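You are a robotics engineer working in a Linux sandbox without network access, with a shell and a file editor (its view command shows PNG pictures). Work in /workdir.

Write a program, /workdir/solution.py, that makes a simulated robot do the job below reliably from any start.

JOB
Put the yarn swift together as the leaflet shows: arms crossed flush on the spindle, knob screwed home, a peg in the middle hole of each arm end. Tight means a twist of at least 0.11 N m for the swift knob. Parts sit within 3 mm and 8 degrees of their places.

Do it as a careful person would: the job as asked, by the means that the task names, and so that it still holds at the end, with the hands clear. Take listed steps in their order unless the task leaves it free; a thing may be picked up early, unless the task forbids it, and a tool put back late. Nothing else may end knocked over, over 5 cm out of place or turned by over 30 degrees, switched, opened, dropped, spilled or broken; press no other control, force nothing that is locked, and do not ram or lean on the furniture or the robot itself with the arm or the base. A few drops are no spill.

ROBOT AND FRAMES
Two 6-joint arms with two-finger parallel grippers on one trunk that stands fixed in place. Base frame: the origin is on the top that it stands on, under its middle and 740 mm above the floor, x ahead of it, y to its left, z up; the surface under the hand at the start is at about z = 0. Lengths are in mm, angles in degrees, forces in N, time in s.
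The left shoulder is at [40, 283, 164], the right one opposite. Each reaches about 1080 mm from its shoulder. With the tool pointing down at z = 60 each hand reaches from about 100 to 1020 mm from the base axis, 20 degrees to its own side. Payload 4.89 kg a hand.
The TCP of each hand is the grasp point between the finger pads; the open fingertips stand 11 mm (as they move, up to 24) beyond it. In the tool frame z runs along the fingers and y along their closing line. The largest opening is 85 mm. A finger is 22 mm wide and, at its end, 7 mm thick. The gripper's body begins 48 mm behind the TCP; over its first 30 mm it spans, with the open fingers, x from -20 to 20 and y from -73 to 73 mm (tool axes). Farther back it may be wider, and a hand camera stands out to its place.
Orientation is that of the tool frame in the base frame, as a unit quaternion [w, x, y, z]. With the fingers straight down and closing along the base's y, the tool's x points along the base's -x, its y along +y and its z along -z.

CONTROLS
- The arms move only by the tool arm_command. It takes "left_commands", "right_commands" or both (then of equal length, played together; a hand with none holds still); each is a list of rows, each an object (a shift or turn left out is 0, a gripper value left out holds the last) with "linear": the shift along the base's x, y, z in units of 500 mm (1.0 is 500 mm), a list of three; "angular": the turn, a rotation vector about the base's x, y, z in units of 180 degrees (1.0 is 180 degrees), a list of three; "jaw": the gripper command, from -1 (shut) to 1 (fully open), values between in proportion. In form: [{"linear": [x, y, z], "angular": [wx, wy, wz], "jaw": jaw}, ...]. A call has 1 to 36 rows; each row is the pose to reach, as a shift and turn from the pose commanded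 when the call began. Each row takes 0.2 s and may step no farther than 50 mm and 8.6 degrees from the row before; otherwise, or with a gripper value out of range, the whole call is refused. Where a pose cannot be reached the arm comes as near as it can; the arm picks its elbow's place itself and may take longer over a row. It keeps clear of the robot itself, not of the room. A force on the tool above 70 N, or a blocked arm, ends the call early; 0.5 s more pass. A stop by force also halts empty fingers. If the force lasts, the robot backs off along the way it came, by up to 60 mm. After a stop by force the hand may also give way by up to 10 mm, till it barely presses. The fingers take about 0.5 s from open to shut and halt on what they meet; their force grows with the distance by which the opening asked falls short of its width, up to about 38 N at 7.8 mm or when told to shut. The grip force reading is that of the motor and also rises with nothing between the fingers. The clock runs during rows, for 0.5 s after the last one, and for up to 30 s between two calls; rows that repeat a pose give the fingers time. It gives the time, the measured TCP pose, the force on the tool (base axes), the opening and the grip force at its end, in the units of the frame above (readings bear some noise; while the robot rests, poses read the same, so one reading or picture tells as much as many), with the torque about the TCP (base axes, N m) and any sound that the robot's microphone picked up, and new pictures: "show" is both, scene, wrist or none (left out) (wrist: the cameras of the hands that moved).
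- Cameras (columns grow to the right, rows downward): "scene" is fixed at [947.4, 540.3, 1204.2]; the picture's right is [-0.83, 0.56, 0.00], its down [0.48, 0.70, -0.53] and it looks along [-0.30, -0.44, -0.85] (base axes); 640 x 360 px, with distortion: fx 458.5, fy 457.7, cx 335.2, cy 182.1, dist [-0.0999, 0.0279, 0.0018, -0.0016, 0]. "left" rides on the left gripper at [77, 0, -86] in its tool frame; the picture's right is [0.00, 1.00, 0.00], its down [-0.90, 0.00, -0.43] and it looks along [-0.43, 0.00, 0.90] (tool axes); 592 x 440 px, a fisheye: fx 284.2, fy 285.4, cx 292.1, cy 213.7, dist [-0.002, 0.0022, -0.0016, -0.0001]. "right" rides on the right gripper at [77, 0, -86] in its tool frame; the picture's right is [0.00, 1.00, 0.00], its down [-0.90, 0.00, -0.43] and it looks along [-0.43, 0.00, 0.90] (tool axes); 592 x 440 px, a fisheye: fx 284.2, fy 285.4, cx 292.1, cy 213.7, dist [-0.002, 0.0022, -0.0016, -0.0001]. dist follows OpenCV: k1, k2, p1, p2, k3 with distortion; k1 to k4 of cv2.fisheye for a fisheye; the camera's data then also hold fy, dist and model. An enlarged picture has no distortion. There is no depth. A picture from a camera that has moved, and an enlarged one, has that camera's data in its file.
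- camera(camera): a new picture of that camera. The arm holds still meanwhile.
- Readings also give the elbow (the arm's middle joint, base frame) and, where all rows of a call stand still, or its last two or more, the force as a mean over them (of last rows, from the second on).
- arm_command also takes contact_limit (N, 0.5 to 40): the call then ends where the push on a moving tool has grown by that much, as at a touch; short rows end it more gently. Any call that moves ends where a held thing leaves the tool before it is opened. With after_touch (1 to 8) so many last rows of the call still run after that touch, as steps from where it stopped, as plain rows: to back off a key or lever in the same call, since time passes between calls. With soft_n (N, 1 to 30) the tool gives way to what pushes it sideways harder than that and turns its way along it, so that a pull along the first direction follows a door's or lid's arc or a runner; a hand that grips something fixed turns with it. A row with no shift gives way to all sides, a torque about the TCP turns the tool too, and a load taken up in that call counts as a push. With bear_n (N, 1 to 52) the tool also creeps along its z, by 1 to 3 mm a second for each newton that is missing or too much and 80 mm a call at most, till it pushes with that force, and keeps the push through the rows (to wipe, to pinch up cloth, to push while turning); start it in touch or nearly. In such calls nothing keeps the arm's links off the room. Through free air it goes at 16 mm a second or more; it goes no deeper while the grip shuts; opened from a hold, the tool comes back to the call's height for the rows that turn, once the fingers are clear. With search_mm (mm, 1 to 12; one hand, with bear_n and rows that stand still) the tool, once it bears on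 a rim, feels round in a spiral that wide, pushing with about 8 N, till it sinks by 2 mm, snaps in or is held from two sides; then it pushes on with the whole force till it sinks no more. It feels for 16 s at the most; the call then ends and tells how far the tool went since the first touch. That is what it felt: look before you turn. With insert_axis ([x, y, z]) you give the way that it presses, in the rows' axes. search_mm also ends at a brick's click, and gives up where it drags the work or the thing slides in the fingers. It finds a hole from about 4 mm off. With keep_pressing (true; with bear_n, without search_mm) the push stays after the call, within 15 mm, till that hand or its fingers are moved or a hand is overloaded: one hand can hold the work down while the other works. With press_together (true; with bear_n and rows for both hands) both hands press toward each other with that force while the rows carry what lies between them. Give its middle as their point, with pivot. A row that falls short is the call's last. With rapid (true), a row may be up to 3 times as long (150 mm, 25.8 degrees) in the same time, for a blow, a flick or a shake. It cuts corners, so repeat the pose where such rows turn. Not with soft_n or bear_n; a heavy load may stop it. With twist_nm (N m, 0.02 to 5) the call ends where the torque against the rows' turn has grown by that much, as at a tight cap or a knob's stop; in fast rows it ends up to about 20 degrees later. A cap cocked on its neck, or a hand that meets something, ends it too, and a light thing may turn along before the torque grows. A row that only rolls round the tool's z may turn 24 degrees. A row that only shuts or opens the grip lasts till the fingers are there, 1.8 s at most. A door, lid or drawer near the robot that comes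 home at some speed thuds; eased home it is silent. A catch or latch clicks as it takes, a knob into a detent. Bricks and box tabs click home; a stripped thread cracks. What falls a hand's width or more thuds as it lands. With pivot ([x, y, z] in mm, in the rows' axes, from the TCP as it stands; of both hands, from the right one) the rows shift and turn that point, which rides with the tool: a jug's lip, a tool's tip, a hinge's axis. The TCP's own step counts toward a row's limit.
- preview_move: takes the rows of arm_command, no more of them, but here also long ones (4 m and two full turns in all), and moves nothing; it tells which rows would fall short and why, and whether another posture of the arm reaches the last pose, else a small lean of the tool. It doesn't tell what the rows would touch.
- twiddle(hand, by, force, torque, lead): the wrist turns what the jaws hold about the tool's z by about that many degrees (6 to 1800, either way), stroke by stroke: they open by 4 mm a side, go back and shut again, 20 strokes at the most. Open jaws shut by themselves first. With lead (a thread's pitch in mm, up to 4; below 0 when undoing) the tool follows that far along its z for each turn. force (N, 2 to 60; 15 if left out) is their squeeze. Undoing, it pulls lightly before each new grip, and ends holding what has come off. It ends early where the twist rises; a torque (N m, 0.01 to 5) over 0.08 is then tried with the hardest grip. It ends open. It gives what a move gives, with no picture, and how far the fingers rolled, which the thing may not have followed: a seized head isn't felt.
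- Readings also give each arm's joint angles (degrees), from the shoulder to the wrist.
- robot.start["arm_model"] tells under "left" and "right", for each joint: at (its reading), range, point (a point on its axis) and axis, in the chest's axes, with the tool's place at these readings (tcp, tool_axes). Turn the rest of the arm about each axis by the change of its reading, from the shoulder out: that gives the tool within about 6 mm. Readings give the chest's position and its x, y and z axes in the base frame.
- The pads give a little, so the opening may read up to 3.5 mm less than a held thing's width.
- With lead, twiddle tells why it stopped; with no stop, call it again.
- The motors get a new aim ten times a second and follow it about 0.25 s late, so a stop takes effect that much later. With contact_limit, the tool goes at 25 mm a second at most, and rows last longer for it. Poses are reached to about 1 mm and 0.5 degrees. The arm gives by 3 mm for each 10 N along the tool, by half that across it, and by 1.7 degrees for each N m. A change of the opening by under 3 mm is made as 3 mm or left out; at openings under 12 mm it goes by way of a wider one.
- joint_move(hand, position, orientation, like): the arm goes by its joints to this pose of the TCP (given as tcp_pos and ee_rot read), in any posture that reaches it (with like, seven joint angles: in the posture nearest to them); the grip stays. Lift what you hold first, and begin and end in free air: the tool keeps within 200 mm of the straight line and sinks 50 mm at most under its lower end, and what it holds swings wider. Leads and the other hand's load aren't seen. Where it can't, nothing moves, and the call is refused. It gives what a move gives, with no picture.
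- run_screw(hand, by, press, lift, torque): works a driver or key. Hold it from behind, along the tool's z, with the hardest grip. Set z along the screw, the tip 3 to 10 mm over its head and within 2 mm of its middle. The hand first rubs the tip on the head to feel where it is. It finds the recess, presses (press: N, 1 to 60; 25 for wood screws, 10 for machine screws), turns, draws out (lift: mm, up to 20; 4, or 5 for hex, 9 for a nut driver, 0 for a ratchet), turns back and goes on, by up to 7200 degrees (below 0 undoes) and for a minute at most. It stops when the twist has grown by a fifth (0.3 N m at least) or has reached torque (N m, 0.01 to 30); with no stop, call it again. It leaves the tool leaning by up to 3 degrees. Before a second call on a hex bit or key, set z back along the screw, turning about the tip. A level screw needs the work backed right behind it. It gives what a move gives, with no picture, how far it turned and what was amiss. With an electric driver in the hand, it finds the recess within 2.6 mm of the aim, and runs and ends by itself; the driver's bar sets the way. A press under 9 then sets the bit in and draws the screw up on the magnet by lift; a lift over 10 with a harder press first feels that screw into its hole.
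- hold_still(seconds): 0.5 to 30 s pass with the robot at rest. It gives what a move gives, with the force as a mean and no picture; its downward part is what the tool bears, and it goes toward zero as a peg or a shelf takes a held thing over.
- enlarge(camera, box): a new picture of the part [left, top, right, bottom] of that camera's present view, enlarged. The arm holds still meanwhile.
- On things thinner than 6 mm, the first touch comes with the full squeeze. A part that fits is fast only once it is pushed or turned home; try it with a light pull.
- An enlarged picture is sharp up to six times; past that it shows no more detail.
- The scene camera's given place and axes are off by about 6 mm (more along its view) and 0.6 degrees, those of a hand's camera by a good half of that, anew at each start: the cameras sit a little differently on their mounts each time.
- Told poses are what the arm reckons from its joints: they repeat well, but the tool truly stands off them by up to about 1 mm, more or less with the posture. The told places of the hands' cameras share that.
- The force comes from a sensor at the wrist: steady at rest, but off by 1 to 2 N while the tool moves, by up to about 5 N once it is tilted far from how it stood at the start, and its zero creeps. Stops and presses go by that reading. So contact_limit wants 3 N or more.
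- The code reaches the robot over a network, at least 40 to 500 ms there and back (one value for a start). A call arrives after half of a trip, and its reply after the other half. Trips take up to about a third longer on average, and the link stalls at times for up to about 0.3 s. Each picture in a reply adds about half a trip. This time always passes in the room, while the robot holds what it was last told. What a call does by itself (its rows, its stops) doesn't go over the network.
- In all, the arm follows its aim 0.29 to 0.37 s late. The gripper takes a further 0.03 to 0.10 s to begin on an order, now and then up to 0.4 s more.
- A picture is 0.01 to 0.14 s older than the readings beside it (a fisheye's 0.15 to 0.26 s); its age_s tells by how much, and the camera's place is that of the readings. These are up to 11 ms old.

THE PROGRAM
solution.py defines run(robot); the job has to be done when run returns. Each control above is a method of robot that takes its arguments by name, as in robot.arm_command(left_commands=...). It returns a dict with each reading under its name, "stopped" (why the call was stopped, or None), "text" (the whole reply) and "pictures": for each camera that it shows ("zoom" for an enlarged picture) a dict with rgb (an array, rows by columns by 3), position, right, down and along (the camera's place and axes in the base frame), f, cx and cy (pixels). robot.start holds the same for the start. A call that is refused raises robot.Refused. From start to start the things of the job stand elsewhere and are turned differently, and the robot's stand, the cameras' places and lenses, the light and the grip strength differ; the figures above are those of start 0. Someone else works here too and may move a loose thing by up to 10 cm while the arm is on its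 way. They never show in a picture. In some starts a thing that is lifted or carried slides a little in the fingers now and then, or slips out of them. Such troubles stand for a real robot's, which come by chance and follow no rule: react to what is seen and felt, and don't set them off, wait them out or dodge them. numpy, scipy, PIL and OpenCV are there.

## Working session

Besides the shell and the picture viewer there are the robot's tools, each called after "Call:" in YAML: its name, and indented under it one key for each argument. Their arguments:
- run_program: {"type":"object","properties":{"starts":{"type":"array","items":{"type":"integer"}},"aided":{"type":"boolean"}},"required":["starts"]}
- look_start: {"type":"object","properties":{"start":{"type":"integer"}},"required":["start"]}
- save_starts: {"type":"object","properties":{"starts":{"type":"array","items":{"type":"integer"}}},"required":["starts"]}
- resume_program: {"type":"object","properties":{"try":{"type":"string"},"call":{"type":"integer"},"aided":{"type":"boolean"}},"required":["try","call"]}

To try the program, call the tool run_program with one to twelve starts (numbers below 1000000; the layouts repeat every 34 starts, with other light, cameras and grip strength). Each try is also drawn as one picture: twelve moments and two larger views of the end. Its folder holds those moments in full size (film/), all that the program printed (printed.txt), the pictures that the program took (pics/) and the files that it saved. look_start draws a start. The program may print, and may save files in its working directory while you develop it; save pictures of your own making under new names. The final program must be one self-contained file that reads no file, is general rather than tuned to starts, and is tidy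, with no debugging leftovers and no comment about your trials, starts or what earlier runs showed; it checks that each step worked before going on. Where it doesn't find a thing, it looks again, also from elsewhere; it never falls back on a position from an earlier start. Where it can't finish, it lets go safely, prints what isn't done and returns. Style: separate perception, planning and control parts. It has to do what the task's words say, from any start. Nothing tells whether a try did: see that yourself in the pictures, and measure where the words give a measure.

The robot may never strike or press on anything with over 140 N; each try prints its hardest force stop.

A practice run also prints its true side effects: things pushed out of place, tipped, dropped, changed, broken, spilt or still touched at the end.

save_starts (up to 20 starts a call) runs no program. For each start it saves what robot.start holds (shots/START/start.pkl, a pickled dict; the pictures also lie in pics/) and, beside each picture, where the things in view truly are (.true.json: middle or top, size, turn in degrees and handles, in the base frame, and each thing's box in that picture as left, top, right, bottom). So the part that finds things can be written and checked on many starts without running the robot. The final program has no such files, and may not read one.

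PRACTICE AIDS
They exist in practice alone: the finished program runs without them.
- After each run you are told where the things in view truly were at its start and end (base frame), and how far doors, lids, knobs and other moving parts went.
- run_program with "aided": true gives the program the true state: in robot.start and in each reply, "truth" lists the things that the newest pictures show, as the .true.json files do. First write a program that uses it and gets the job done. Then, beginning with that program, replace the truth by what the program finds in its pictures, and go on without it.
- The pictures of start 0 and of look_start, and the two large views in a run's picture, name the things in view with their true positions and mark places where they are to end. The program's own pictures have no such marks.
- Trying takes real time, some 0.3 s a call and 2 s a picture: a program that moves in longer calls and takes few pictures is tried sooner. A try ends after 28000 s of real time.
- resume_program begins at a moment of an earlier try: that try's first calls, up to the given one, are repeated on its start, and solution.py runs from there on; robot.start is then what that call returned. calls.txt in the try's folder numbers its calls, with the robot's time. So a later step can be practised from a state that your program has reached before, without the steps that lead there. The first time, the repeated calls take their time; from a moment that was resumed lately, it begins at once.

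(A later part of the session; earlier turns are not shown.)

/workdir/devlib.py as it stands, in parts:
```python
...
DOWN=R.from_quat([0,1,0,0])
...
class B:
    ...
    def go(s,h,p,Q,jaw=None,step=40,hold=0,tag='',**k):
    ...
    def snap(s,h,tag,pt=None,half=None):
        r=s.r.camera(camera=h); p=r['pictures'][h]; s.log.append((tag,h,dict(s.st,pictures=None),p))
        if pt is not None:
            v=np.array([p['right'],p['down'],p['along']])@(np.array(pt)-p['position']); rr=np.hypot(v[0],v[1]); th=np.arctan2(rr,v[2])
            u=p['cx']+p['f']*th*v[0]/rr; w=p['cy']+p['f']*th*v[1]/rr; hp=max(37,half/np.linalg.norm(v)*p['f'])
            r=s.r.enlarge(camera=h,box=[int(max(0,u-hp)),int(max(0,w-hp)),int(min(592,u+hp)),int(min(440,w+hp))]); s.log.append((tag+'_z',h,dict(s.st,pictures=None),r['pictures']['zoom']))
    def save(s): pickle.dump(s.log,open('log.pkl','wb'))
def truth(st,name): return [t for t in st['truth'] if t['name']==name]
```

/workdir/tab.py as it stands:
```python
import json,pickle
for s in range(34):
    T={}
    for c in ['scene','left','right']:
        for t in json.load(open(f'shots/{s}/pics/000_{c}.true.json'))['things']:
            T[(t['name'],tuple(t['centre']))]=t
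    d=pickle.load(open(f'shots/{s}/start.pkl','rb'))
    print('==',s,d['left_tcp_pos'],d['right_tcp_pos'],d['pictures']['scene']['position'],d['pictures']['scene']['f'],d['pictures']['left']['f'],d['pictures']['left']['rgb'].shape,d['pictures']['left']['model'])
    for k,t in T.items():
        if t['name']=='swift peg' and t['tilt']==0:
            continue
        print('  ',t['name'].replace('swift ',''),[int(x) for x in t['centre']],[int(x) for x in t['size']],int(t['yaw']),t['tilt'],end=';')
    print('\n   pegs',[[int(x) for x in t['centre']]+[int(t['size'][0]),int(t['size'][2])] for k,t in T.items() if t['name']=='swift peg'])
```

Call:
run_program:
  starts: [2]
  aided: true

```text
start 2: the program ran to its end; ended at 70 s after 55 calls; force stops 0; side effects: none; picture: runs/005_start2/film.png
truly, at the start (base frame, mm): swift stand middle [457.0, -5.0, 31.0], turned -25.0 degrees; pale arm middle [486.0, -290.0, 27.0], turned -179.0 degrees; dark arm middle [488.0, -360.0, 27.0], turned -179.0 degrees; swift peg middle [432.0, 215.0, 55.0], turned 91.0 degrees; swift peg middle [430.0, 295.0, 55.0], turned 91.0 degrees; swift peg middle [507.0, 217.0, 55.0], turned 91.0 degrees; swift peg middle [505.0, 297.0, 55.0], turned 91.0 degrees; swift knob middle [578.0, 326.0, 30.0], turned -17.0 degrees; swift peg board middle [506.0, 257.0, 9.0], turned 91.0 degrees; swift arm board middle [487.0, -325.0, 9.0], turned 91.0 degrees; swift leaflet middle [179.0, -32.0, 133.0], turned 85.0 degrees
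truly, at the end (base frame, mm): swift stand middle [457.0, -5.0, 31.0], turned -25.0 degrees; pale arm middle [486.0, -290.0, 27.0], turned -179.0 degrees; dark arm middle [488.0, -360.0, 27.0], turned -179.0 degrees; swift peg middle [432.0, 215.0, 55.0], turned 91.0 degrees; swift peg middle [430.0, 295.0, 55.0], turned 91.0 degrees; swift peg middle [507.0, 217.0, 55.0], turned 91.0 degrees; swift peg middle [505.0, 297.0, 55.0], turned 91.0 degrees; swift knob middle [578.0, 326.0, 30.0], turned -17.0 degrees; swift peg board middle [506.0, 257.0, 9.0], turned 91.0 degrees; swift arm board middle [487.0, -325.0, 9.0], turned 91.0 degrees; swift leaflet middle [193.0, -32.0, 133.0], turned 88.0 degrees
 1.6 left [519.6, 350.0, 300.0] [-0.2  0.2  0.2] F [-0.2, -0.2, 0.0] T [0.03, -0.05, 0.0] w 85.1 0.0 None []
 3.9 right [496.6, -4.9, 211.0] [0. 0. 0.] F [0.0, -1.0, 1.0] T [0.16, 0.01, -0.01] w 85.1 0.0 None []
 7.7 right [470.7, 32.6, 211.0] [-0.1  0.  69.9] F [0.4, -0.5, 0.2] T [0.09, 0.05, 0.01] w 85.1 0.1 None []
 13.2 right [470.8, -42.7, 211.1] [  0.2   0.  -69.9] F [0.3, 0.6, 0.3] T [-0.07, 0.06, -0.02] w 85.1 0.1 None []
 15.8 right [456.9, -5.6, 110.9] [  0.   0. -70.] F [0.2, -0.3, 0.9] T [0.05, 0.02, 0.01] w 85.1 0.2 None []
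 19.6 right [457.0, -5.0, 110.7] [0.1 0.  0.1] F [0.2, -0.5, 0.3] T [0.07, 0.01, 0.02] w 85.1 0.0 None []
 23.4 right [456.9, -4.9, 110.5] [ 0.2  0.1 70. ] F [0.1, 0.1, 0.3] T [-0.01, 0.01, 0.0] w 85.1 0.0 None []
 27.3 right [431.4, -5.4, 85.7] [ -0.1 -25.1   0.1] F [-1.1, -1.4, -0.6] T [0.23, -0.23, 0.12] w 85.1 0.0 None []
 30.7 right [518.0, -4.8, 90.7] [ 0.1 25.1  0.1] F [1.3, 1.1, 1.1] T [-0.18, 0.12, 0.04] w 85.1 0.1 None []
 33.7 right [479.5, -199.7, 249.4] [ 0.2  0.1 -0.1] F [0.2, 0.4, -0.3] T [-0.04, 0.03, 0.0] w 85.1 0.0 None []
 35.8 right [546.7, -325.0, 247.1] [ 0.1  0.1 -0.1] F [0.1, 0.6, -0.3] T [-0.1, 0.01, 0.0] w 85.1 0.1 None []
 39.9 right [492.4, -354.8, 227.6] [  0.1  -0.1 -79.9] F [0.8, -0.3, 0.7] T [0.07, 0.12, 0.0] w 85.1 0.1 None []
 42.9 right [486.2, -269.3, 83.1] [-15.6 -15.7 -89.3] F [-1.1, 1.0, 0.1] T [-0.15, -0.18, 0.06] w 85.1 0.0 None []
 45.3 right [487.0, -339.4, 83.3] [-15.6 -15.7 -89.3] F [-1.1, 1.9, 0.1] T [-0.27, -0.16, 0.04] w 85.1 0.1 None []
 49.6 right [666.1, -289.7, 86.7] [-0.1  0.  -0.1] F [-0.2, -0.3, 0.3] T [0.03, -0.02, 0.0] w 85.1 0.0 None []
 52.6 right [499.8, -350.0, 300.1] [ 0.  -0.2 -0.2] F [-0.1, 0.0, 0.2] T [0.0, -0.03, -0.02] w 85.1 0.1 None []
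 54.9 left [627.8, 325.7, 180.1] [0.  0.2 0.2] F [-0.5, 0.4, -0.1] T [-0.06, -0.07, -0.01] w 85.1 0.0 None []
 59.3 left [578.1, 371.7, 98.5] [-15.6 -15.7 -89.2] F [0.0, -0.4, 1.6] T [0.17, -0.01, 0.04] w 85.1 0.0 None []
 63.2 left [560.1, 249.8, 220.1] [ 0.   0.  -0.2] F [-0.1, 0.3, -0.4] T [-0.04, -0.02, 0.0] w 85.1 0.0 None []
 64.9 left [546.6, 217.4, 185.0] [-0.1  0.  -0.3] F [-0.1, 0.5, 0.1] T [-0.07, 0.0, 0.01] w 85.1 0.1 None []
 69.3 left [507.1, 141.7, 144.8] [ 15.6 -15.7  89.1] F [0.2, 0.5, -1.3] T [-0.02, 0.02, -0.04] w 85.1 0.1 None []
```

View /workdir/runs/005_start2/film.png

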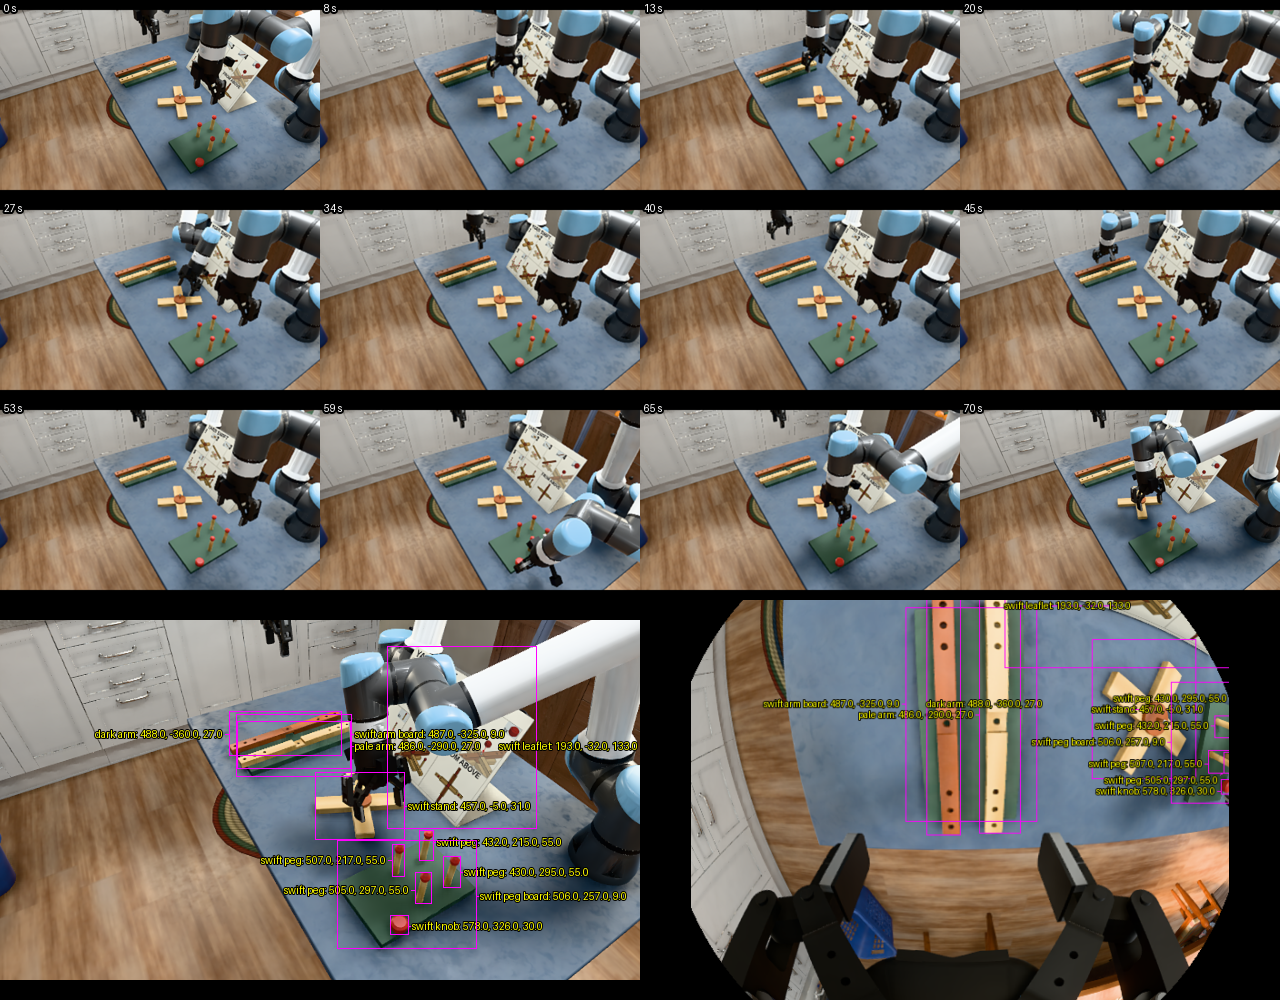

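```bash
cd /workdir; ls runs/005_start2; python3 - <<'E'
import pickle,numpy as np
from PIL import Image
L=pickle.load(open('runs/005_start2/log.pkl','rb'))
z=[l for l in L if l[0].endswith('_z')]
for l in z: print(l[0],l[3]['rgb'].shape,round(l[3]['f']),l[2]['right_joint angles'],l[2]['right_elbow'],[ (t['centre'],t['yaw']) for t in l[2].get('truth',[]) if 'leaf' in t['name']])
W=Image.new('RGB',(592*3,592*2))
for i,n in enumerate(['stand6','pale0','dark0','pale1','knob1','peg1']):
    W.paste(Image.fromarray([l for l in z if l[0]==n+'_z'][0][3]['rgb']),((i%3)*592,(i//3)*592))
W.save('tmp/a.png')
E
```

```text
calls.txt
film
film.png
log.pkl
pics
printed.txt
solution.py
stand0_z (592, 592, 3) 484 [30.7, 15.6, 0.0, 92.2, 107.8, 90.0, 30.7] [155.0, -356.0, 572.9] [([179.0, -32.0, 133.0], 85.0)]
stand1_z (592, 592, 3) 485 [35.2, 16.8, 0.0, 90.8, 107.5, 90.2, -34.7] [156.2, -344.1, 571.0] [([179.0, -32.0, 133.0], 85.0)]
stand2_z (592, 592, 3) 487 [28.7, 9.6, 0.0, 99.8, 109.6, 90.0, 98.6] [119.1, -380.0, 582.9] [([179.0, -32.0, 133.0], 85.0)]
stand3_z (592, 592, 3) 1149 [32.7, 17.9, 0.0, 105.5, 123.4, 90.0, 102.7] [165.9, -343.9, 569.0] [([179.0, -32.0, 133.0], 85.0)]
stand4_z (592, 592, 3) 1149 [32.7, 17.9, 0.0, 105.4, 123.4, 89.9, 32.6] [166.1, -343.0, 568.0] [([179.0, -32.0, 133.0], 85.0)]
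stand5_z (592, 592, 3) 1149 [32.7, 18.0, 0.0, 105.3, 123.3, 89.9, -37.4] [167.1, -342.9, 567.9] [([179.0, -32.0, 133.0], 85.0)]
stand6_z (592, 592, 3) 1024 [41.4, 17.4, 0.0, 122.1, 158.8, 106.4, 38.4] [150.8, -330.9, 570.0] [([179.0, -32.0, 133.0], 85.0)]
stand7_z (592, 592, 3) 1039 [25.4, 34.1, 0.0, 81.2, 92.3, 79.5, 23.2] [272.0, -311.0, 515.9] [([179.0, -32.0, 133.0], 85.0)]
arms0_z (592, 592, 3) 316 [-4.7, -0.2, 0.0, 104.9, 104.6, 89.9, -4.6] [59.0, -413.1, 589.1] []
arms1_z (592, 592, 3) 291 [-9.3, -8.0, 0.0, 115.1, 107.2, 89.9, 70.6] [3.0, -404.1, 585.1] []
pale0_z (592, 592, 3) 1574 [12.7, 10.4, 0.0, 121.8, 127.7, 109.5, 103.7] [133.0, -395.9, 582.3] [([189.0, -33.0, 133.0], 87.0)]
dark0_z (592, 592, 3) 1585 [3.9, 7.5, 0.0, 126.5, 132.7, 110.0, 94.3] [115.0, -409.0, 585.0] [([189.0, -33.0, 133.0], 87.0)]
pale1_z (592, 592, 3) 576 [-0.3, 25.2, 0.0, 99.0, 124.2, 90.1, -0.2] [240.9, -414.0, 549.0] []
knob0_z (592, 592, 3) 2009 [-8.4, -8.8, 0.0, 104.9, 96.2, 90.1, -8.2] [-3.0, -403.8, 584.0] []
knob1_z (592, 592, 3) 2193 [-8.4, -8.8, 0.0, 104.9, 96.2, 90.1, -8.2] [-3.0, -403.8, 584.0] []
peg0_z (592, 592, 3) 934 [-8.4, -8.8, 0.0, 104.9, 96.2, 90.1, -8.2] [-3.0, -403.8, 584.0] [([193.0, -32.0, 133.0], 88.0)]
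peg1_z (592, 592, 3) 1038 [-8.4, -8.8, 0.0, 104.9, 96.2, 90.1, -8.2] [-3.0, -403.8, 584.0] [([193.0, -32.0, 133.0], 88.0)]
```

View /workdir/tmp/a.png

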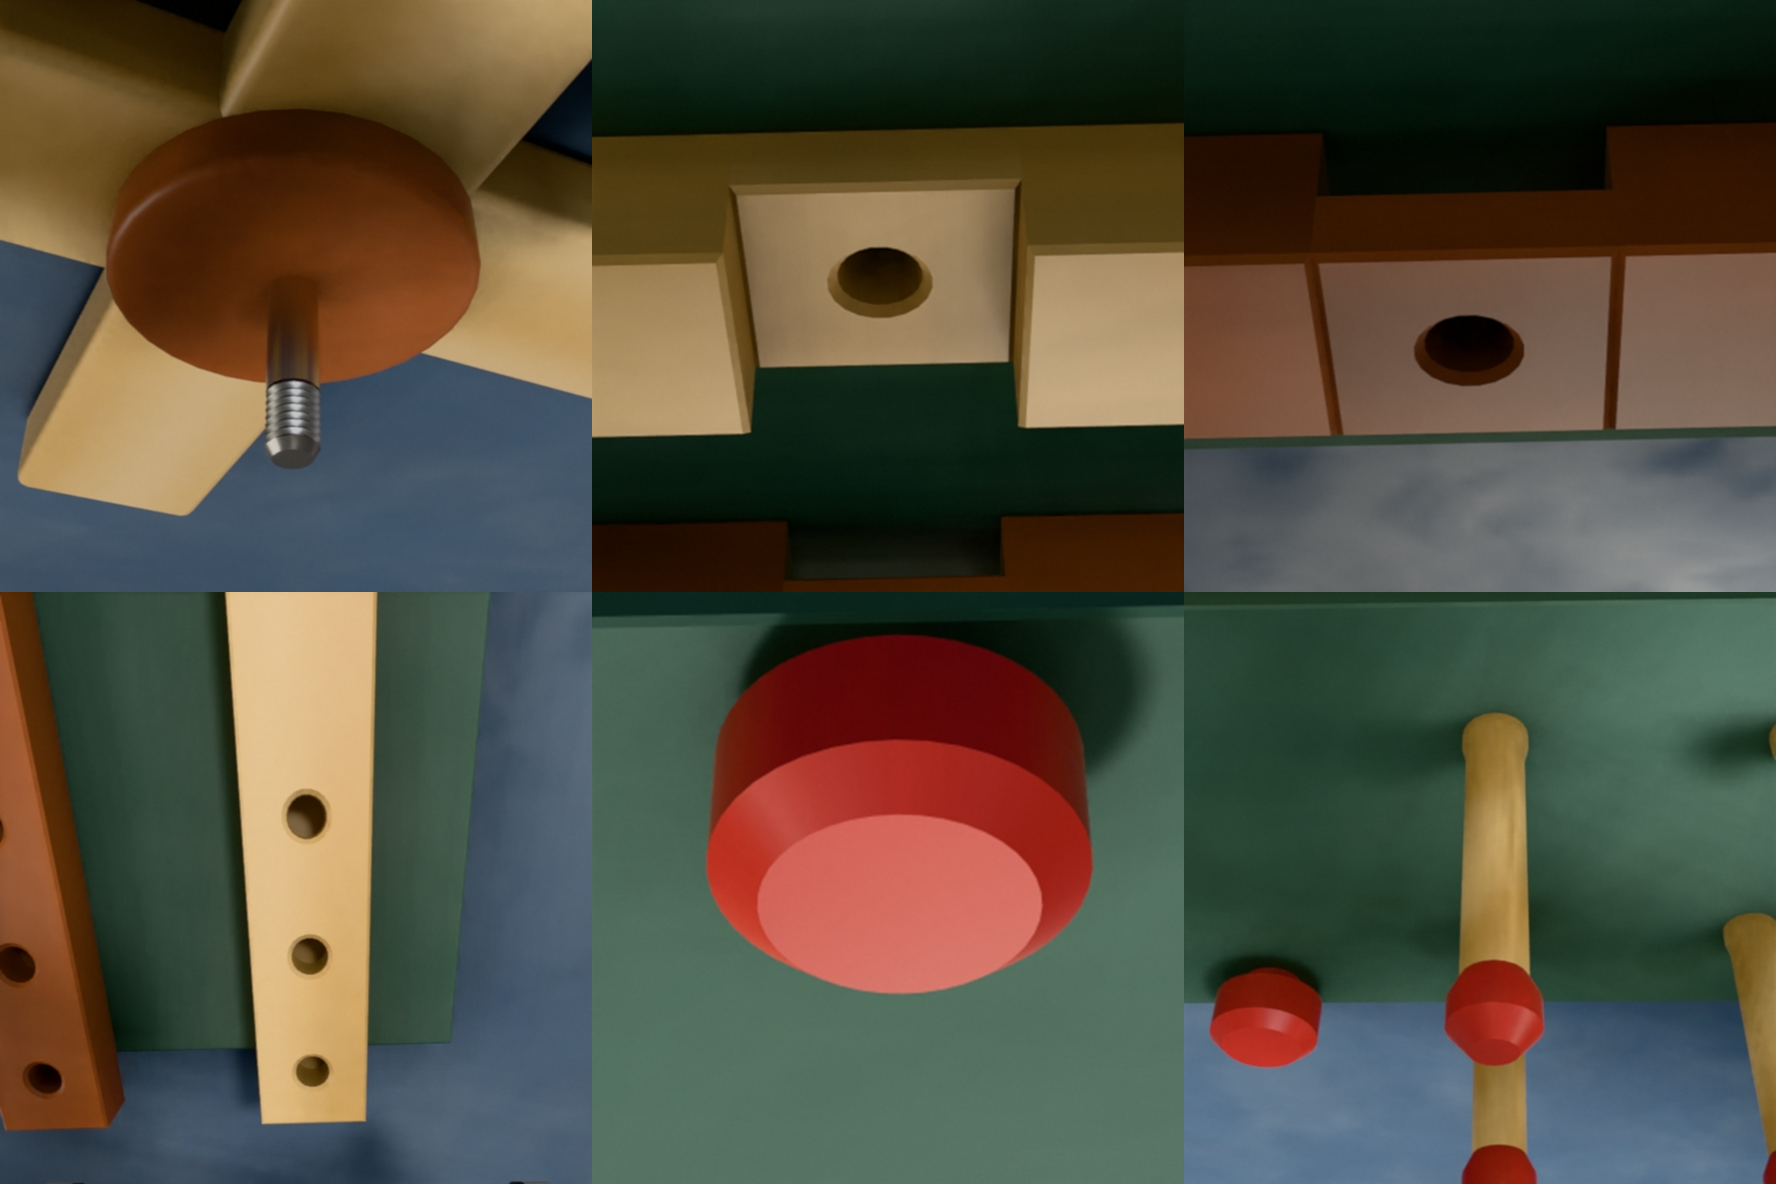

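```bash
cd /workdir
python3 - <<'E'
import pickle,numpy as np
from scipy.spatial.transform import Rotation as R
L=pickle.load(open('runs/005_start2/log.pkl','rb'))
def C(p): return R.from_matrix(np.array([p['right'],p['down'],p['along']]).T)
for a,b in zip(L[::2],L[1::2]):
    h=a[1]; q=a[2][h+'_ee_rot'];Q=R.from_quat([*q[1:],q[0]])
    print(a[0],(b[3]['position']-a[3]['position']).round(1),(C(b[3])*C(a[3]).inv()).as_rotvec(degrees=True).round(2),Q.inv().apply(a[3]['position']-np.array(a[2][h+'_tcp_pos'])).round(1),(Q.inv()*C(a[3])).as_rotvec(degrees=True).round(2))
E
cat > geo.py <<'E'
import numpy as np, cv2, pickle
from scipy.spatial.transform import Rotation as R
from scipy.optimize import least_squares
L={l[0]:l for l in pickle.load(open('runs/005_start2/log.pkl','rb'))}
def ray(p,uv):
    M=np.array([p['right'],p['down'],p['along']]).T
    return M@np.array([(uv[0]-p['cx'])/p['f'],(uv[1]-p['cy'])/p['f'],1])
def onz(n,uv,z):
    p=L[n][3]; d=ray(p,uv); return p['position']+d*(z-p['position'][2])/d[2]
def onplane(n,uv,pt):
    "vertical plane through pt facing camera"
    p=L[n][3]; d=ray(p,uv); nn=np.array(pt)-p['position']; nn[2]=0; nn/=np.linalg.norm(nn)
    X=p['position']+d*((np.array(pt)-p['position'])@nn)/(d@nn); return X
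if __name__=='__main__':
    np.set_printoptions(precision=1,suppress=True)
    t=onz('stand6_z',(293,458),62); print('tip',t)
    for uv in [(293,381),(293,290),(266,440),(320,440),(107,258),(480,258),(278,458),(308,458)]: print(uv,onplane('stand6_z',uv,t))
    for uv in [(286,817),(329,817),(291,956),(329,956),(296,1071),(329,1071),(262,1123),(366,1121)]: print(onz('pale1_z',(uv[0],uv[1]-592),36))
    print('notch')
    for uv,z in [((827,282),27),((932,282),27),((838,277),26),((922,277),26),((760,367),27),((1008,362),27),((745,433),36),((1027,427),36),((752,431),35),((1019,425),35)]: print(onz('pale0_z',(uv[0]-592,uv[1]),z))
    k=onz('knob1_z',(900-592,903-592),41);print('knob',k)
    for uv in [(758,903),(1042,903),(707,865),(1093,865),(715,750)]: print(onplane('knob1_z',(uv[0]-592,uv[1]-592),k))
    k=onz('peg1_z',(1495-1184,1051-592),104);print('peg',k)
    for uv in [(1474,1051),(1516,1051),(1446,1022),(1543,1022),(1447,1000),(1460,950),(1529,950),(1463,742),(1528,742),(1466,770),(1525,770)]: print(onplane('peg1_z',(uv[0]-1184,uv[1]-592),k))
E
python3 geo.py
```

```text
stand0 [0.  0.  0.1] [0. 0. 0.] [ 76.5   1.1 -86.5] [-19.94 -19.91  88.46]
stand1 [0. 0. 0.] [-0.01 -0.   -0.02] [ 76.6   0.9 -86.1] [-19.98 -19.94  88.45]
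stand2 [ 0.   0.  -0.1] [0.   0.01 0.  ] [ 76.6   0.9 -86.4] [-19.96 -20.05  88.48]
stand3 [0.  0.  0.1] [-0. -0. -0.] [ 76.6   0.8 -86.4] [-19.9  -20.    88.45]
stand4 [0.  0.  0.1] [-0.    0.01 -0.01] [ 76.2   0.9 -86.4] [-19.89 -19.96  88.5 ]
stand5 [0. 0. 0.] [-0.   -0.   -0.01] [ 76.5   0.8 -86.5] [-19.96 -19.99  88.42]
stand6 [0. 0. 0.] [0.   0.01 0.01] [ 76.7   1.2 -86.1] [-19.97 -19.99  88.37]
stand7 [-0.1  0.   0.1] [ 0.   -0.02 -0.  ] [ 76.6   0.9 -86.4] [-19.89 -19.95  88.47]
arms0 [-0.1  0.   0.1] [0. 0. 0.] [ 76.6   0.9 -86.2] [-19.91 -19.95  88.41]
arms1 [0. 0. 0.] [-0.    0.    0.01] [ 76.4   1.  -86.3] [-19.81 -20.06  88.47]
pale0 [ 0.  -0.1  0.1] [ 0.01 -0.    0.  ] [ 76.3   0.7 -86.3] [-19.97 -20.05  88.33]
dark0 [ 0.   0.  -0.1] [ 0.    0.01 -0.  ] [ 76.7   1.  -86.4] [-19.99 -20.05  88.33]
pale1 [0. 0. 0.] [-0.01  0.   -0.  ] [ 76.5   0.9 -86.2] [-20.   -19.95  88.52]
knob0 [0. 0. 0.] [ 0. -0.  0.] [ 77.6   1.4 -84.4] [-19.91 -19.97  88.49]
knob1 [0.  0.  0.1] [ 0.   -0.    0.01] [ 77.8   1.3 -84.5] [-19.84 -20.13  88.43]
peg0 [ 0.   0.  -0.1] [ 0.    0.01 -0.  ] [ 77.5   0.9 -84.5] [-20.   -19.88  88.39]
peg1 [0. 0. 0.] [ 0.   -0.   -0.01] [ 77.4   1.1 -84.3] [-20.08 -20.05  88.47]
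tip [454.3  -5.6  62. ]
(293, 381) [454.3  -5.7  49.3]
(293, 290) [454.3  -5.8  32.3]
(266, 440) [454.2  -9.4  59.2]
(320, 440) [454.3  -1.8  59.1]
(107, 258) [454.  -36.1  26.2]
(480, 258) [454.6  24.6  25.4]
(278, 458) [454.3  -7.7  62. ]
(308, 458) [454.3  -3.5  62. ]
[ 589.6 -292.7   36. ]
[ 589.6 -283.5   36. ]
[ 619.3 -292.1   36. ]
[ 619.4 -283.1   36. ]
[ 649.  -291.2   36. ]
[ 649.1 -282.7   36. ]
[ 664.3 -300.6   36. ]
[ 663.8 -272.5   36. ]
notch
[ 479.3 -288.    27. ]
[ 490.2 -288.1   27. ]
[ 480.4 -288.3   26. ]
[ 489.2 -288.4   26. ]
[ 471.4 -301.7   27. ]
[ 498.7 -301.    27. ]
[ 470.4 -301.8   36. ]
[ 500.3 -301.    36. ]
[ 471.  -302.8   35. ]
[ 499.5 -301.9   35. ]
knob [578.9 337.2  41. ]
[567.6 337.3  41. ]
[590.2 337.1  41. ]
[563.3 337.3  37.1]
[594.5 337.1  37.1]
[563.1 337.3  24.4]
peg [504.6 204.  104. ]
[508.3 204.1 104. ]
[500.9 204.  104. ]
[513.4 204.1  98.2]
[495.9 204.   98.2]
[513.3 204.1  93.6]
[511.1 204.1  82.6]
[498.  204.   82.6]
[511.5 204.1  25.2]
[496.6 204.   25.3]
[510.7 204.1  34.2]
[497.5 204.   34.3]
```

```bash
cd /workdir; cat > geofit.py <<'E'
import numpy as np, cv2, pickle, sys
from scipy.spatial.transform import Rotation as R
from scipy.optimize import least_squares
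np.set_printoptions(precision=2,suppress=True,linewidth=150)
L={l[0]:l for l in pickle.load(open('runs/005_start2/log.pkl','rb'))}
def unit(v): return v/np.linalg.norm(v,axis=-1,keepdims=True)
def cam(p,d):
    M=R.from_matrix(np.array([p['right'],p['down'],p['along']]).T).as_matrix()
    return M@R.from_rotvec(d[3:6],degrees=True).as_matrix(), p['position']+M@d[:3]
def proj(p,Pc):
    if p.get('model')=='fisheye':
        r=np.hypot(Pc[:,0],Pc[:,1]);th=np.arctan2(r,Pc[:,2]);k=p['dist'];t=th*(1+k[0]*th**2+k[1]*th**4+k[2]*th**6+k[3]*th**8)
        return np.c_[p['cx']+p['f']*t*Pc[:,0]/r,p['cy']+p['fy']*t*Pc[:,1]/r]
    return np.c_[p['cx']+p['f']*Pc[:,0]/Pc[:,2],p['cy']+p['f']*Pc[:,1]/Pc[:,2]]
def circle(c,r,n=40):
    a=np.arange(n)*2*np.pi/n; return np.array(c)+r*np.c_[np.cos(a),np.sin(a),0*a], np.c_[-np.sin(a),np.cos(a),0*a]
def line(a,b,n):
    a=np.array(a,float);b=np.array(b,float);t=(np.arange(n)[:,None]+.5)/n; return a+(b-a)*t,np.tile(unit(b-a),(n,1))
def rounded(P,T,a,b,r,eye):
    n=unit(np.cross(T,P-eye)); n*=np.sign(((a+b)*n).sum(1))[:,None]
    return P+r*n,T,((n*a).sum(1)>0)&((n*b).sum(1)>0)
def gen(r0,z0,r1,z1,eye,n):
    out=[]
    rho=np.hypot(*eye[:2]);phi=np.arctan2(eye[1],eye[0]); c=(r0+(r1-r0)/(z1-z0)*(eye[2]-z0))/rho
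    for s in(-1,1):
        a=phi+s*np.arccos(np.clip(c,-1,1));u=np.array([np.cos(a),np.sin(a),0]);P,T=line(u*r0+[0,0,z0],u*r1+[0,0,z1],n);out.append((P,T,np.full(n,abs(c)<1)))
    return out
Z=np.array([0,0,1.])
def stand(D,eye):
    o=[];w,h,r=D['fw']/2,D['fh'],D['fr']
    for k in range(4):
        M=R.from_euler('z',90*k,degrees=True).as_matrix();e=M.T@eye
        for z,s in((h-r,1),(r,-1)):
            ls=[(line([36,y*(w-r),z],[105,y*(w-r),z],14),np.array([0,y,0.])) for y in(-1,1)]+[(line([110-r,-w+4,z],[110-r,w-4,z],8),np.array([1,0,0.]))]
            for (P,T),a in ls:
                P,T,ok=rounded(P,T,a,s*Z,r,e);o.append((P@M.T,T@M.T,ok&(s>0)))
    P,T=circle([0,0,D['dz']-D['dr']],D['dR']-D['dr'],80);o.append(rounded(P,T,np.cross(T,Z),Z,D['dr'],eye))
    o+=gen(D['sr'],36,D['sr'],49,eye,12)
    P,T=circle([0,0,62],D['tr'],20);o.append((P,T,np.ones(20,bool)))
    return o
def st_in(D,P):
    x,y,z=np.abs(P[...,0]),np.abs(P[...,1]),P[...,2];r=np.hypot(x,y)
    return (z>0)&(((np.maximum(x,y)<109)&(np.minimum(x,y)<D['fw']/2-1)&(z<D['fh']-1))|((r<D['dR']-1)&(z<D['dz']-1))|((r<3.5)&(z<59)))
def arm(D,eye,up):
    o=[];c=D['c'];n=D['nw']/2
    for s in(-1,1):
        for y in(-1,1):
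            o+=[line([s*16,y*(14-c),9],[s*178,y*(14-c),9],40),line([s*16,y*14,9-c],[s*178,y*14,9-c],40),line([s*16,y*14,-9+c],[s*178,y*14,-9+c],40)]
        o+=[line([s*(180-c),-12,9],[s*(180-c),12,9],8),line([s*(n+c),-12,9],[s*(n+c),12,9],12)]
        if up:o+=[line([s*n,-12,9-c],[s*n,12,9-c],12)]
        for k in 'abc': o+=[circle([s*D['h'+k],0,9],D['hro'],20),circle([s*D['h'+k],0,9-D['hd']],D['hri'],20)]
    z=D['nz'] if up else 9
    o+=[circle([0,0,z],D['cro']),circle([0,0,z-D['cd']],D['cri'])]
    if up:o+=[line([-12,y*(14-c),z],[12,y*(14-c),z],12) for y in(-1,1)]
    return [(P,T,np.ones(len(P),bool)) for P,T in o]
def arm_in(D,P,up):
    x,y,z=np.abs(P[...,0]),np.abs(P[...,1]),P[...,2]
    i=(x<179.3)&(y<13.9)&(abs(z)<8.9)&(y+abs(z)<22)&~((x<15.2)&((z>-.3) if up else (z<0)))
    for h in(0,100,130,160): i&=np.hypot(x-h,y)>5.6
    return i
def revo(prof,eye,skip=0):
    o=[]
    for (r,z) in prof[skip:]: P,T=circle([0,0,z],r,48);o.append((P,T,np.ones(48,bool)))
    for a,b in zip(prof[skip:],prof[skip+1:]): o+=gen(*a,*b,eye,8)
    return o
def rev_in(prof,P):
    r,z=np.array(prof).T; return (np.hypot(P[...,0],P[...,1])<np.interp(P[...,2],z,r)-.1)&(P[...,2]<z[-1]-.1)&(P[...,2]>z[0])
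kp=lambda D:[(D['kr'],D['kz0']),(D['kr'],D['kz1']),(D['kt'],23)]
pp=lambda D:[(D['pc'],12.1),(D['pc'],D['pz0']),(D['ps'],D['pz1']),(D['ps'],D['pz2']),(D['ph'],D['pz3']),(D['ph'],D['pz4']),(D['pt'],98)]
D=dict(fw=46,fh=22,fr=2,dR=30,dz=32,dr=1.5,sr=3.9,tr=2.2,c=.8,nw=28.6,ha=104,hb=134,hc=164,hro=4.7,hri=3.7,hd=1,nz=0,cro=5.4,cri=4.4,cd=1,kr=16.5,kz0=6,kz1=19,kt=12,pc=8,pz0=16,pz1=19,ps=7,pz2=80,ph=9.5,pz3=87,pz4=92,pt=4)
D.update(sx=457,sy=-5,sa=-25,px=486,py=-290,pa=-179,dx=488,dy=-360,da=-179,kx=578,ky=326,gx=507,gy=217,g2x=505,g2y=297,g3x=432,g3y=215,g4x=430,g4y=295)
for h in 'lr':
    for i in range(6): D[f'{h}{i}']=0.
def bodies(D):
    Y=lambda a:R.from_euler('z',a,degrees=True).as_matrix()
    B={'stand':(Y(D['sa']),[D['sx'],D['sy'],0],lambda e:stand(D,e),lambda P:st_in(D,P)),
     'pale':(Y(D['pa']),[D['px'],D['py'],27],lambda e:arm(D,e,1),lambda P:arm_in(D,P,1)),
     'dark':(Y(D['da']),[D['dx'],D['dy'],27],lambda e:arm(D,e,0),lambda P:arm_in(D,P,0)),
     'knob':(Y(0),[D['kx'],D['ky'],18],lambda e:revo(kp(D),e),lambda P:rev_in(kp(D),P))}
    for g in('g','g2','g3','g4'):B[g]=(Y(0),[D[g+'x'],D[g+'y'],6],lambda e:revo(pp(D),e)[4:7]+revo(pp(D),e)[7:],lambda P:rev_in(pp(D),P))
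    return B
def pts(D,n,b):
    h=L[n][1][0];M,c=cam(L[n][3],np.array([D[f'{h}{i}'] for i in range(6)]));Rm,t,ed,ins=bodies(D)[b];eye=Rm.T@(c-t)
    o=ed(eye);P=np.vstack([a[0] for a in o]);T=np.vstack([a[1] for a in o]);ok=np.hstack([a[2] for a in o])
    return ((P@Rm.T+t)-c)@M,T@Rm.T@M,ok,P,eye,ins
def match(D,n,b,win):
    p=L[n][3];Pc,Tc,ok,P,eye,ins=pts(D,n,b)
    s=np.geomspace(.4,100,30);ok=ok&~ins(P[:,None]+unit(eye-P)[:,None]*s[None,:,None]).any(1)&(Pc[:,2]>10)
    uv=proj(p,Pc);t=unit(proj(p,Pc+.1*Tc)-uv);nr=np.c_[-t[:,1],t[:,0]];H,W=p['rgb'].shape[:2]
    ok&=(uv[:,0]>8)&(uv[:,0]<W-8)&(uv[:,1]>8)&(uv[:,1]<H-8);i=np.where(ok)[0]
    if not len(i):return i,0,0,0
    sc=p['f']/np.linalg.norm(Pc[i],axis=1);w=np.maximum(win*sc,2);K=int(w.max())+2;k=np.arange(-K,K+1)
    im=cv2.GaussianBlur(np.sqrt(p['rgb'].astype('f4')+10),(0,0),.8)
    g=0
    for o in(-1.5,0,1.5):
        q=(uv[i,None]+nr[i,None]*k[None,:,None]+o*t[i,None]).astype('f4');g=g+cv2.remap(im,q[...,0],q[...,1],cv2.INTER_LINEAR)/3
    G=np.linalg.norm(np.gradient(g,axis=1),axis=2);pk=np.zeros_like(G);pk[:,1:-1]=(G[:,1:-1]>G[:,:-2])&(G[:,1:-1]>=G[:,2:])
    S=pk*np.minimum(G,.5)*np.exp(-(k/w[:,None])**2*1.5)*(G>.12)*(abs(k)<=w[:,None]);j=S.argmax(1);good=S.max(1)>0;j=np.clip(j,1,2*K-1);a=np.arange(len(i))
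    d=k[j]+.5*(G[a,j-1]-G[a,j+1])/(G[a,j-1]-2*G[a,j]+G[a,j+1]-1e-9)
    return i[good],(uv[i]+nr[i]*d[:,None])[good],nr[i][good],sc[good]
def solve(pairs,free,wins):
    for win in wins:
        M=[(n,b,*match(D,n,b,win)) for n,b in pairs];M=[m for m in M if len(m[2])]
        x0=np.array([D[k] for k in free],float)
        def res(x):
            E=dict(D);E.update(zip(free,x))
            return np.hstack([((proj(L[n][3],pts(E,n,b)[0][i])-q)*nr).sum(1)/sc for n,b,i,q,nr,sc in M]+[(x-x0)*.02])
        r=least_squares(res,x0,loss='cauchy',f_scale=win/4,diff_step=None,max_nfev=4);D.update(zip(free,r.x));print(win,len(r.fun),np.median(abs(r.fun)).round(3))
    print({k:round(float(D[k]),2) for k in free})
def draw(names,pairs,fn):
    ims=[]
    for n in names:
        p=L[n][3];im=p['rgb'].copy()
        for m,b in pairs:
            if m!=n:continue
            Pc,Tc,ok,P,eye,ins=pts(D,n,b);s=np.geomspace(.4,100,30);ok=ok&~ins(P[:,None]+unit(eye-P)[:,None]*s[None,:,None]).any(1)
            for u in proj(p,Pc[ok]): cv2.circle(im,(int(u[0]*16),int(u[1]*16)),14,(0,255,255),-1,cv2.LINE_AA,4)
        ims.append(cv2.resize(im,(592,592)) if im.shape[:2]!=(592,592) else im)
    cv2.imwrite(fn,np.vstack([np.hstack(ims[i:i+3]) for i in range(0,len(ims),3)])[...,::-1])
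if __name__=='__main__':
    ps=[(f'stand{i}_z','stand') for i in range(8)]
    cr=[f'r{i}' for i in range(6)]
    solve(ps,cr[:3]+['sx','sy','sa'],[6,5,4])
    solve(ps,cr+['sx','sy','sa','fw','fh','dR','dz'],[4,3,2,1.5])
    solve(ps,cr+['sx','sy','sa','fw','fh','dR','dz','fr','dr','sr','tr'],[1,.7,.5])
    pa=[(n,b) for n in('arms0_z','arms1_z','pale0_z','dark0_z','pale1_z') for b in('pale','dark')]
    solve(pa,['px','py','pa','dx','dy','da'],[2,1,.7])
    solve(pa,['px','py','pa','dx','dy','da','ha','hb','hc'],[1.5,1,.7])
    solve(pa+ps,cr+['sx','sy','sa','fw','fh','dR','dz','fr','dr','sr','tr','px','py','pa','dx','dy','da','ha','hb','hc','c','nw','hro','hri','hd','nz','cro','cri','cd'],[.6,.4])
    pickle.dump(D,open('D.pkl','wb'))
    draw(['stand0_z','stand4_z','stand6_z','pale0_z','dark0_z','pale1_z'],ps+pa,'tmp/a.png')
E
time python3 geofit.py
```

```text
6 1247 0.611
5 1248 0.528
4 1246 0.531
{'r0': 1.31, 'r1': 2.51, 'r2': 0.88, 'sx': 457.12, 'sy': -5.0, 'sa': -24.73}
4 1253 0.149
3 1259 0.11
2 1254 0.107
1.5 1246 0.103
{'r0': 0.11, 'r1': -0.26, 'r2': 1.11, 'r3': -0.49, 'r4': 0.34, 'r5': 0.09, 'sx': 456.81, 'sy': -4.88, 'sa': -24.77, 'fw': 44.06, 'fh': 21.06, 'dR': 29.88, 'dz': 31.39}
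1 1244 0.08
0.7 1250 0.078
0.5 1243 0.074
{'r0': 0.18, 'r1': -0.22, 'r2': 0.98, 'r3': -0.5, 'r4': 0.32, 'r5': 0.11, 'sx': 456.85, 'sy': -4.89, 'sa': -24.79, 'fw': 44.1, 'fh': 21.65, 'dR': 29.88, 'dz': 31.47, 'fr': 2.75, 'dr': 1.45, 'sr': 3.95, 'tr': 3.02}
2 3327 0.552
1 3435 0.542
0.7 3371 0.53
{'px': 485.86, 'py': -289.9, 'pa': -178.67, 'dx': 487.46, 'dy': -360.03, 'da': -178.58}
1.5 3448 0.503
1 3406 0.513
0.7 3349 0.505
{'px': 485.79, 'py': -289.9, 'pa': -178.68, 'dx': 487.4, 'dy': -360.02, 'da': -178.57, 'ha': 104.45, 'hb': 134.52, 'hc': 164.54}
0.6 4604 0.184
0.4 4828 0.14
{'r0': 0.08, 'r1': -0.3, 'r2': 0.36, 'r3': -0.57, 'r4': 0.34, 'r5': 0.17, 'sx': 456.87, 'sy': -4.9, 'sa': -24.86, 'fw': 44.17, 'fh': 21.98, 'dR': 29.94, 'dz': 31.65, 'fr': 2.7, 'dr': 1.39, 'sr': 3.94, 'tr': 3.02, 'px': 485.47, 'py': -289.88, 'pa': -178.69, 'dx': 486.96, 'dy': -359.97, 'da': -178.7, 'ha': 104.68, 'hb': 134.6, 'hc': 164.56, 'c': -0.13, 'nw': 29.82, 'hro': 3.78, 'hri': 3.79, 'hd': 0.06, 'nz': 0.32, 'cro': 4.91, 'cri': 4.08, 'cd': 0.88}
real	0m14.120s
user	0m17.782s
sys	0m0.200s
```

View /workdir/tmp/a.png

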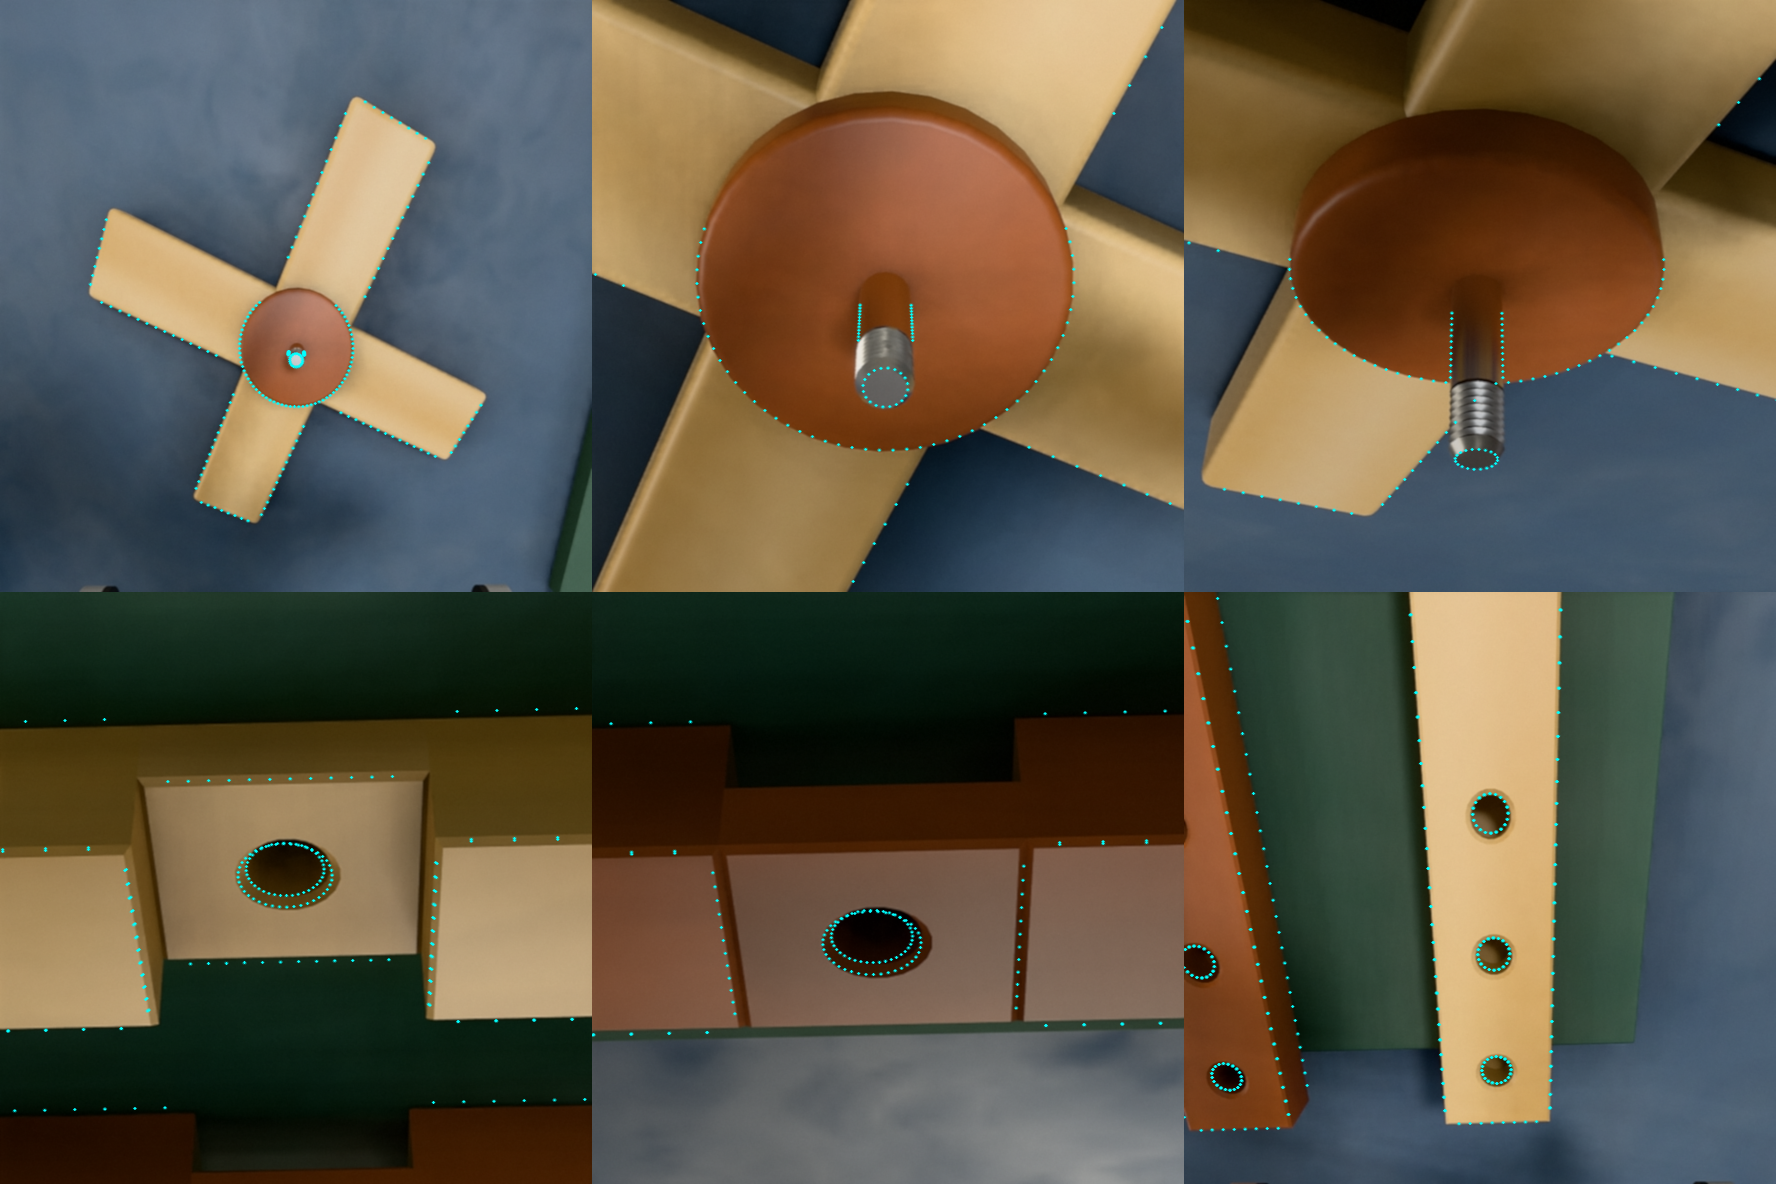

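```bash
cd /workdir
cat devlib.py > solution.py; cat >> solution.py <<'E'
def run(robot):
    b=B(robot); st=robot.start
    t=lambda n,i=0: truth(st,n)[i]
    S=np.array(t('swift stand')['centre']); sy=(t('swift stand')['yaw']+45)%90-45
    b.go('left',[520,350,300],DOWN)
    for name,yaw in (('pale arm',sy),('dark arm',sy+90 if sy<0 else sy-90)):
        P=np.array(t(name)['centre']); a=(t(name)['yaw']+90)%180-90
        Q=E('z',a)*DOWN; g=P+Q.apply([-30,0,-17.5])
        b.go('right',g+[0,0,80],Q,jaw=0.2,hold=2); b.snap('right','pre'+name)
        b.go('right',g,Q,step=20,hold=1); b.go('right',g,Q,jaw=-1,hold=1,tag='shut')
        b.go('right',g+[0,0,70],Q,step=20,hold=2,tag='lift'); b.snap('right','held'+name,P+[0,0,70],45)
        Q=E('z',yaw)*DOWN; g=np.array([S[0],S[1],41])+Q.apply([-30,0,-17.5])
        b.go('right',g+[0,0,70],Q,hold=1); b.go('right',g+[0,0,36],Q,hold=2); b.snap('right','over'+name,[S[0],S[1],70],50)
        b.go('right',g+[0,0,-2],Q,step=4,contact_limit=6,tag='down'); b.snap('right','in'+name,[S[0],S[1],45],50)
        p,Q=b.cmd['right']
        b.go('right',p,Q,jaw=0,hold=1,tag='open'); b.go('right',p+[0,0,100],Q,hold=2); b.snap('right','done'+name,[S[0],S[1],45],50)
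        print(truth(b.r.camera(camera='scene'),name))
    b.go('right',[500,-300,250],DOWN)
    K=np.array(t('swift knob')['centre']); g=np.array([K[0],K[1],24+23.])
    Q=E('z',-60)*DOWN
    b.go('left',g+[0,0,130],Q,jaw=0.3); b.go('left',g,Q,step=20,hold=1); b.go('left',g,Q,jaw=-1,hold=1,tag='shut')
    b.go('left',g+[0,0,110],Q,step=20,hold=2); b.snap('left','heldknob',K+[0,0,110],25)
    Q=DOWN; g=np.array([S[0],S[1],50+6+23.])
    b.go('left',g+[0,0,80],Q); b.go('left',g+[0,0,20],Q,hold=2); b.snap('left','overknob',[S[0],S[1],70],35)
    b.go('left',g,Q,step=3,contact_limit=5,tag='down'); b.snap('left','onknob',[S[0],S[1],65],35)
    print(truth(b.r.camera(camera='scene'),'swift knob'))
    b.save()
E
```

```text
(no output)
```

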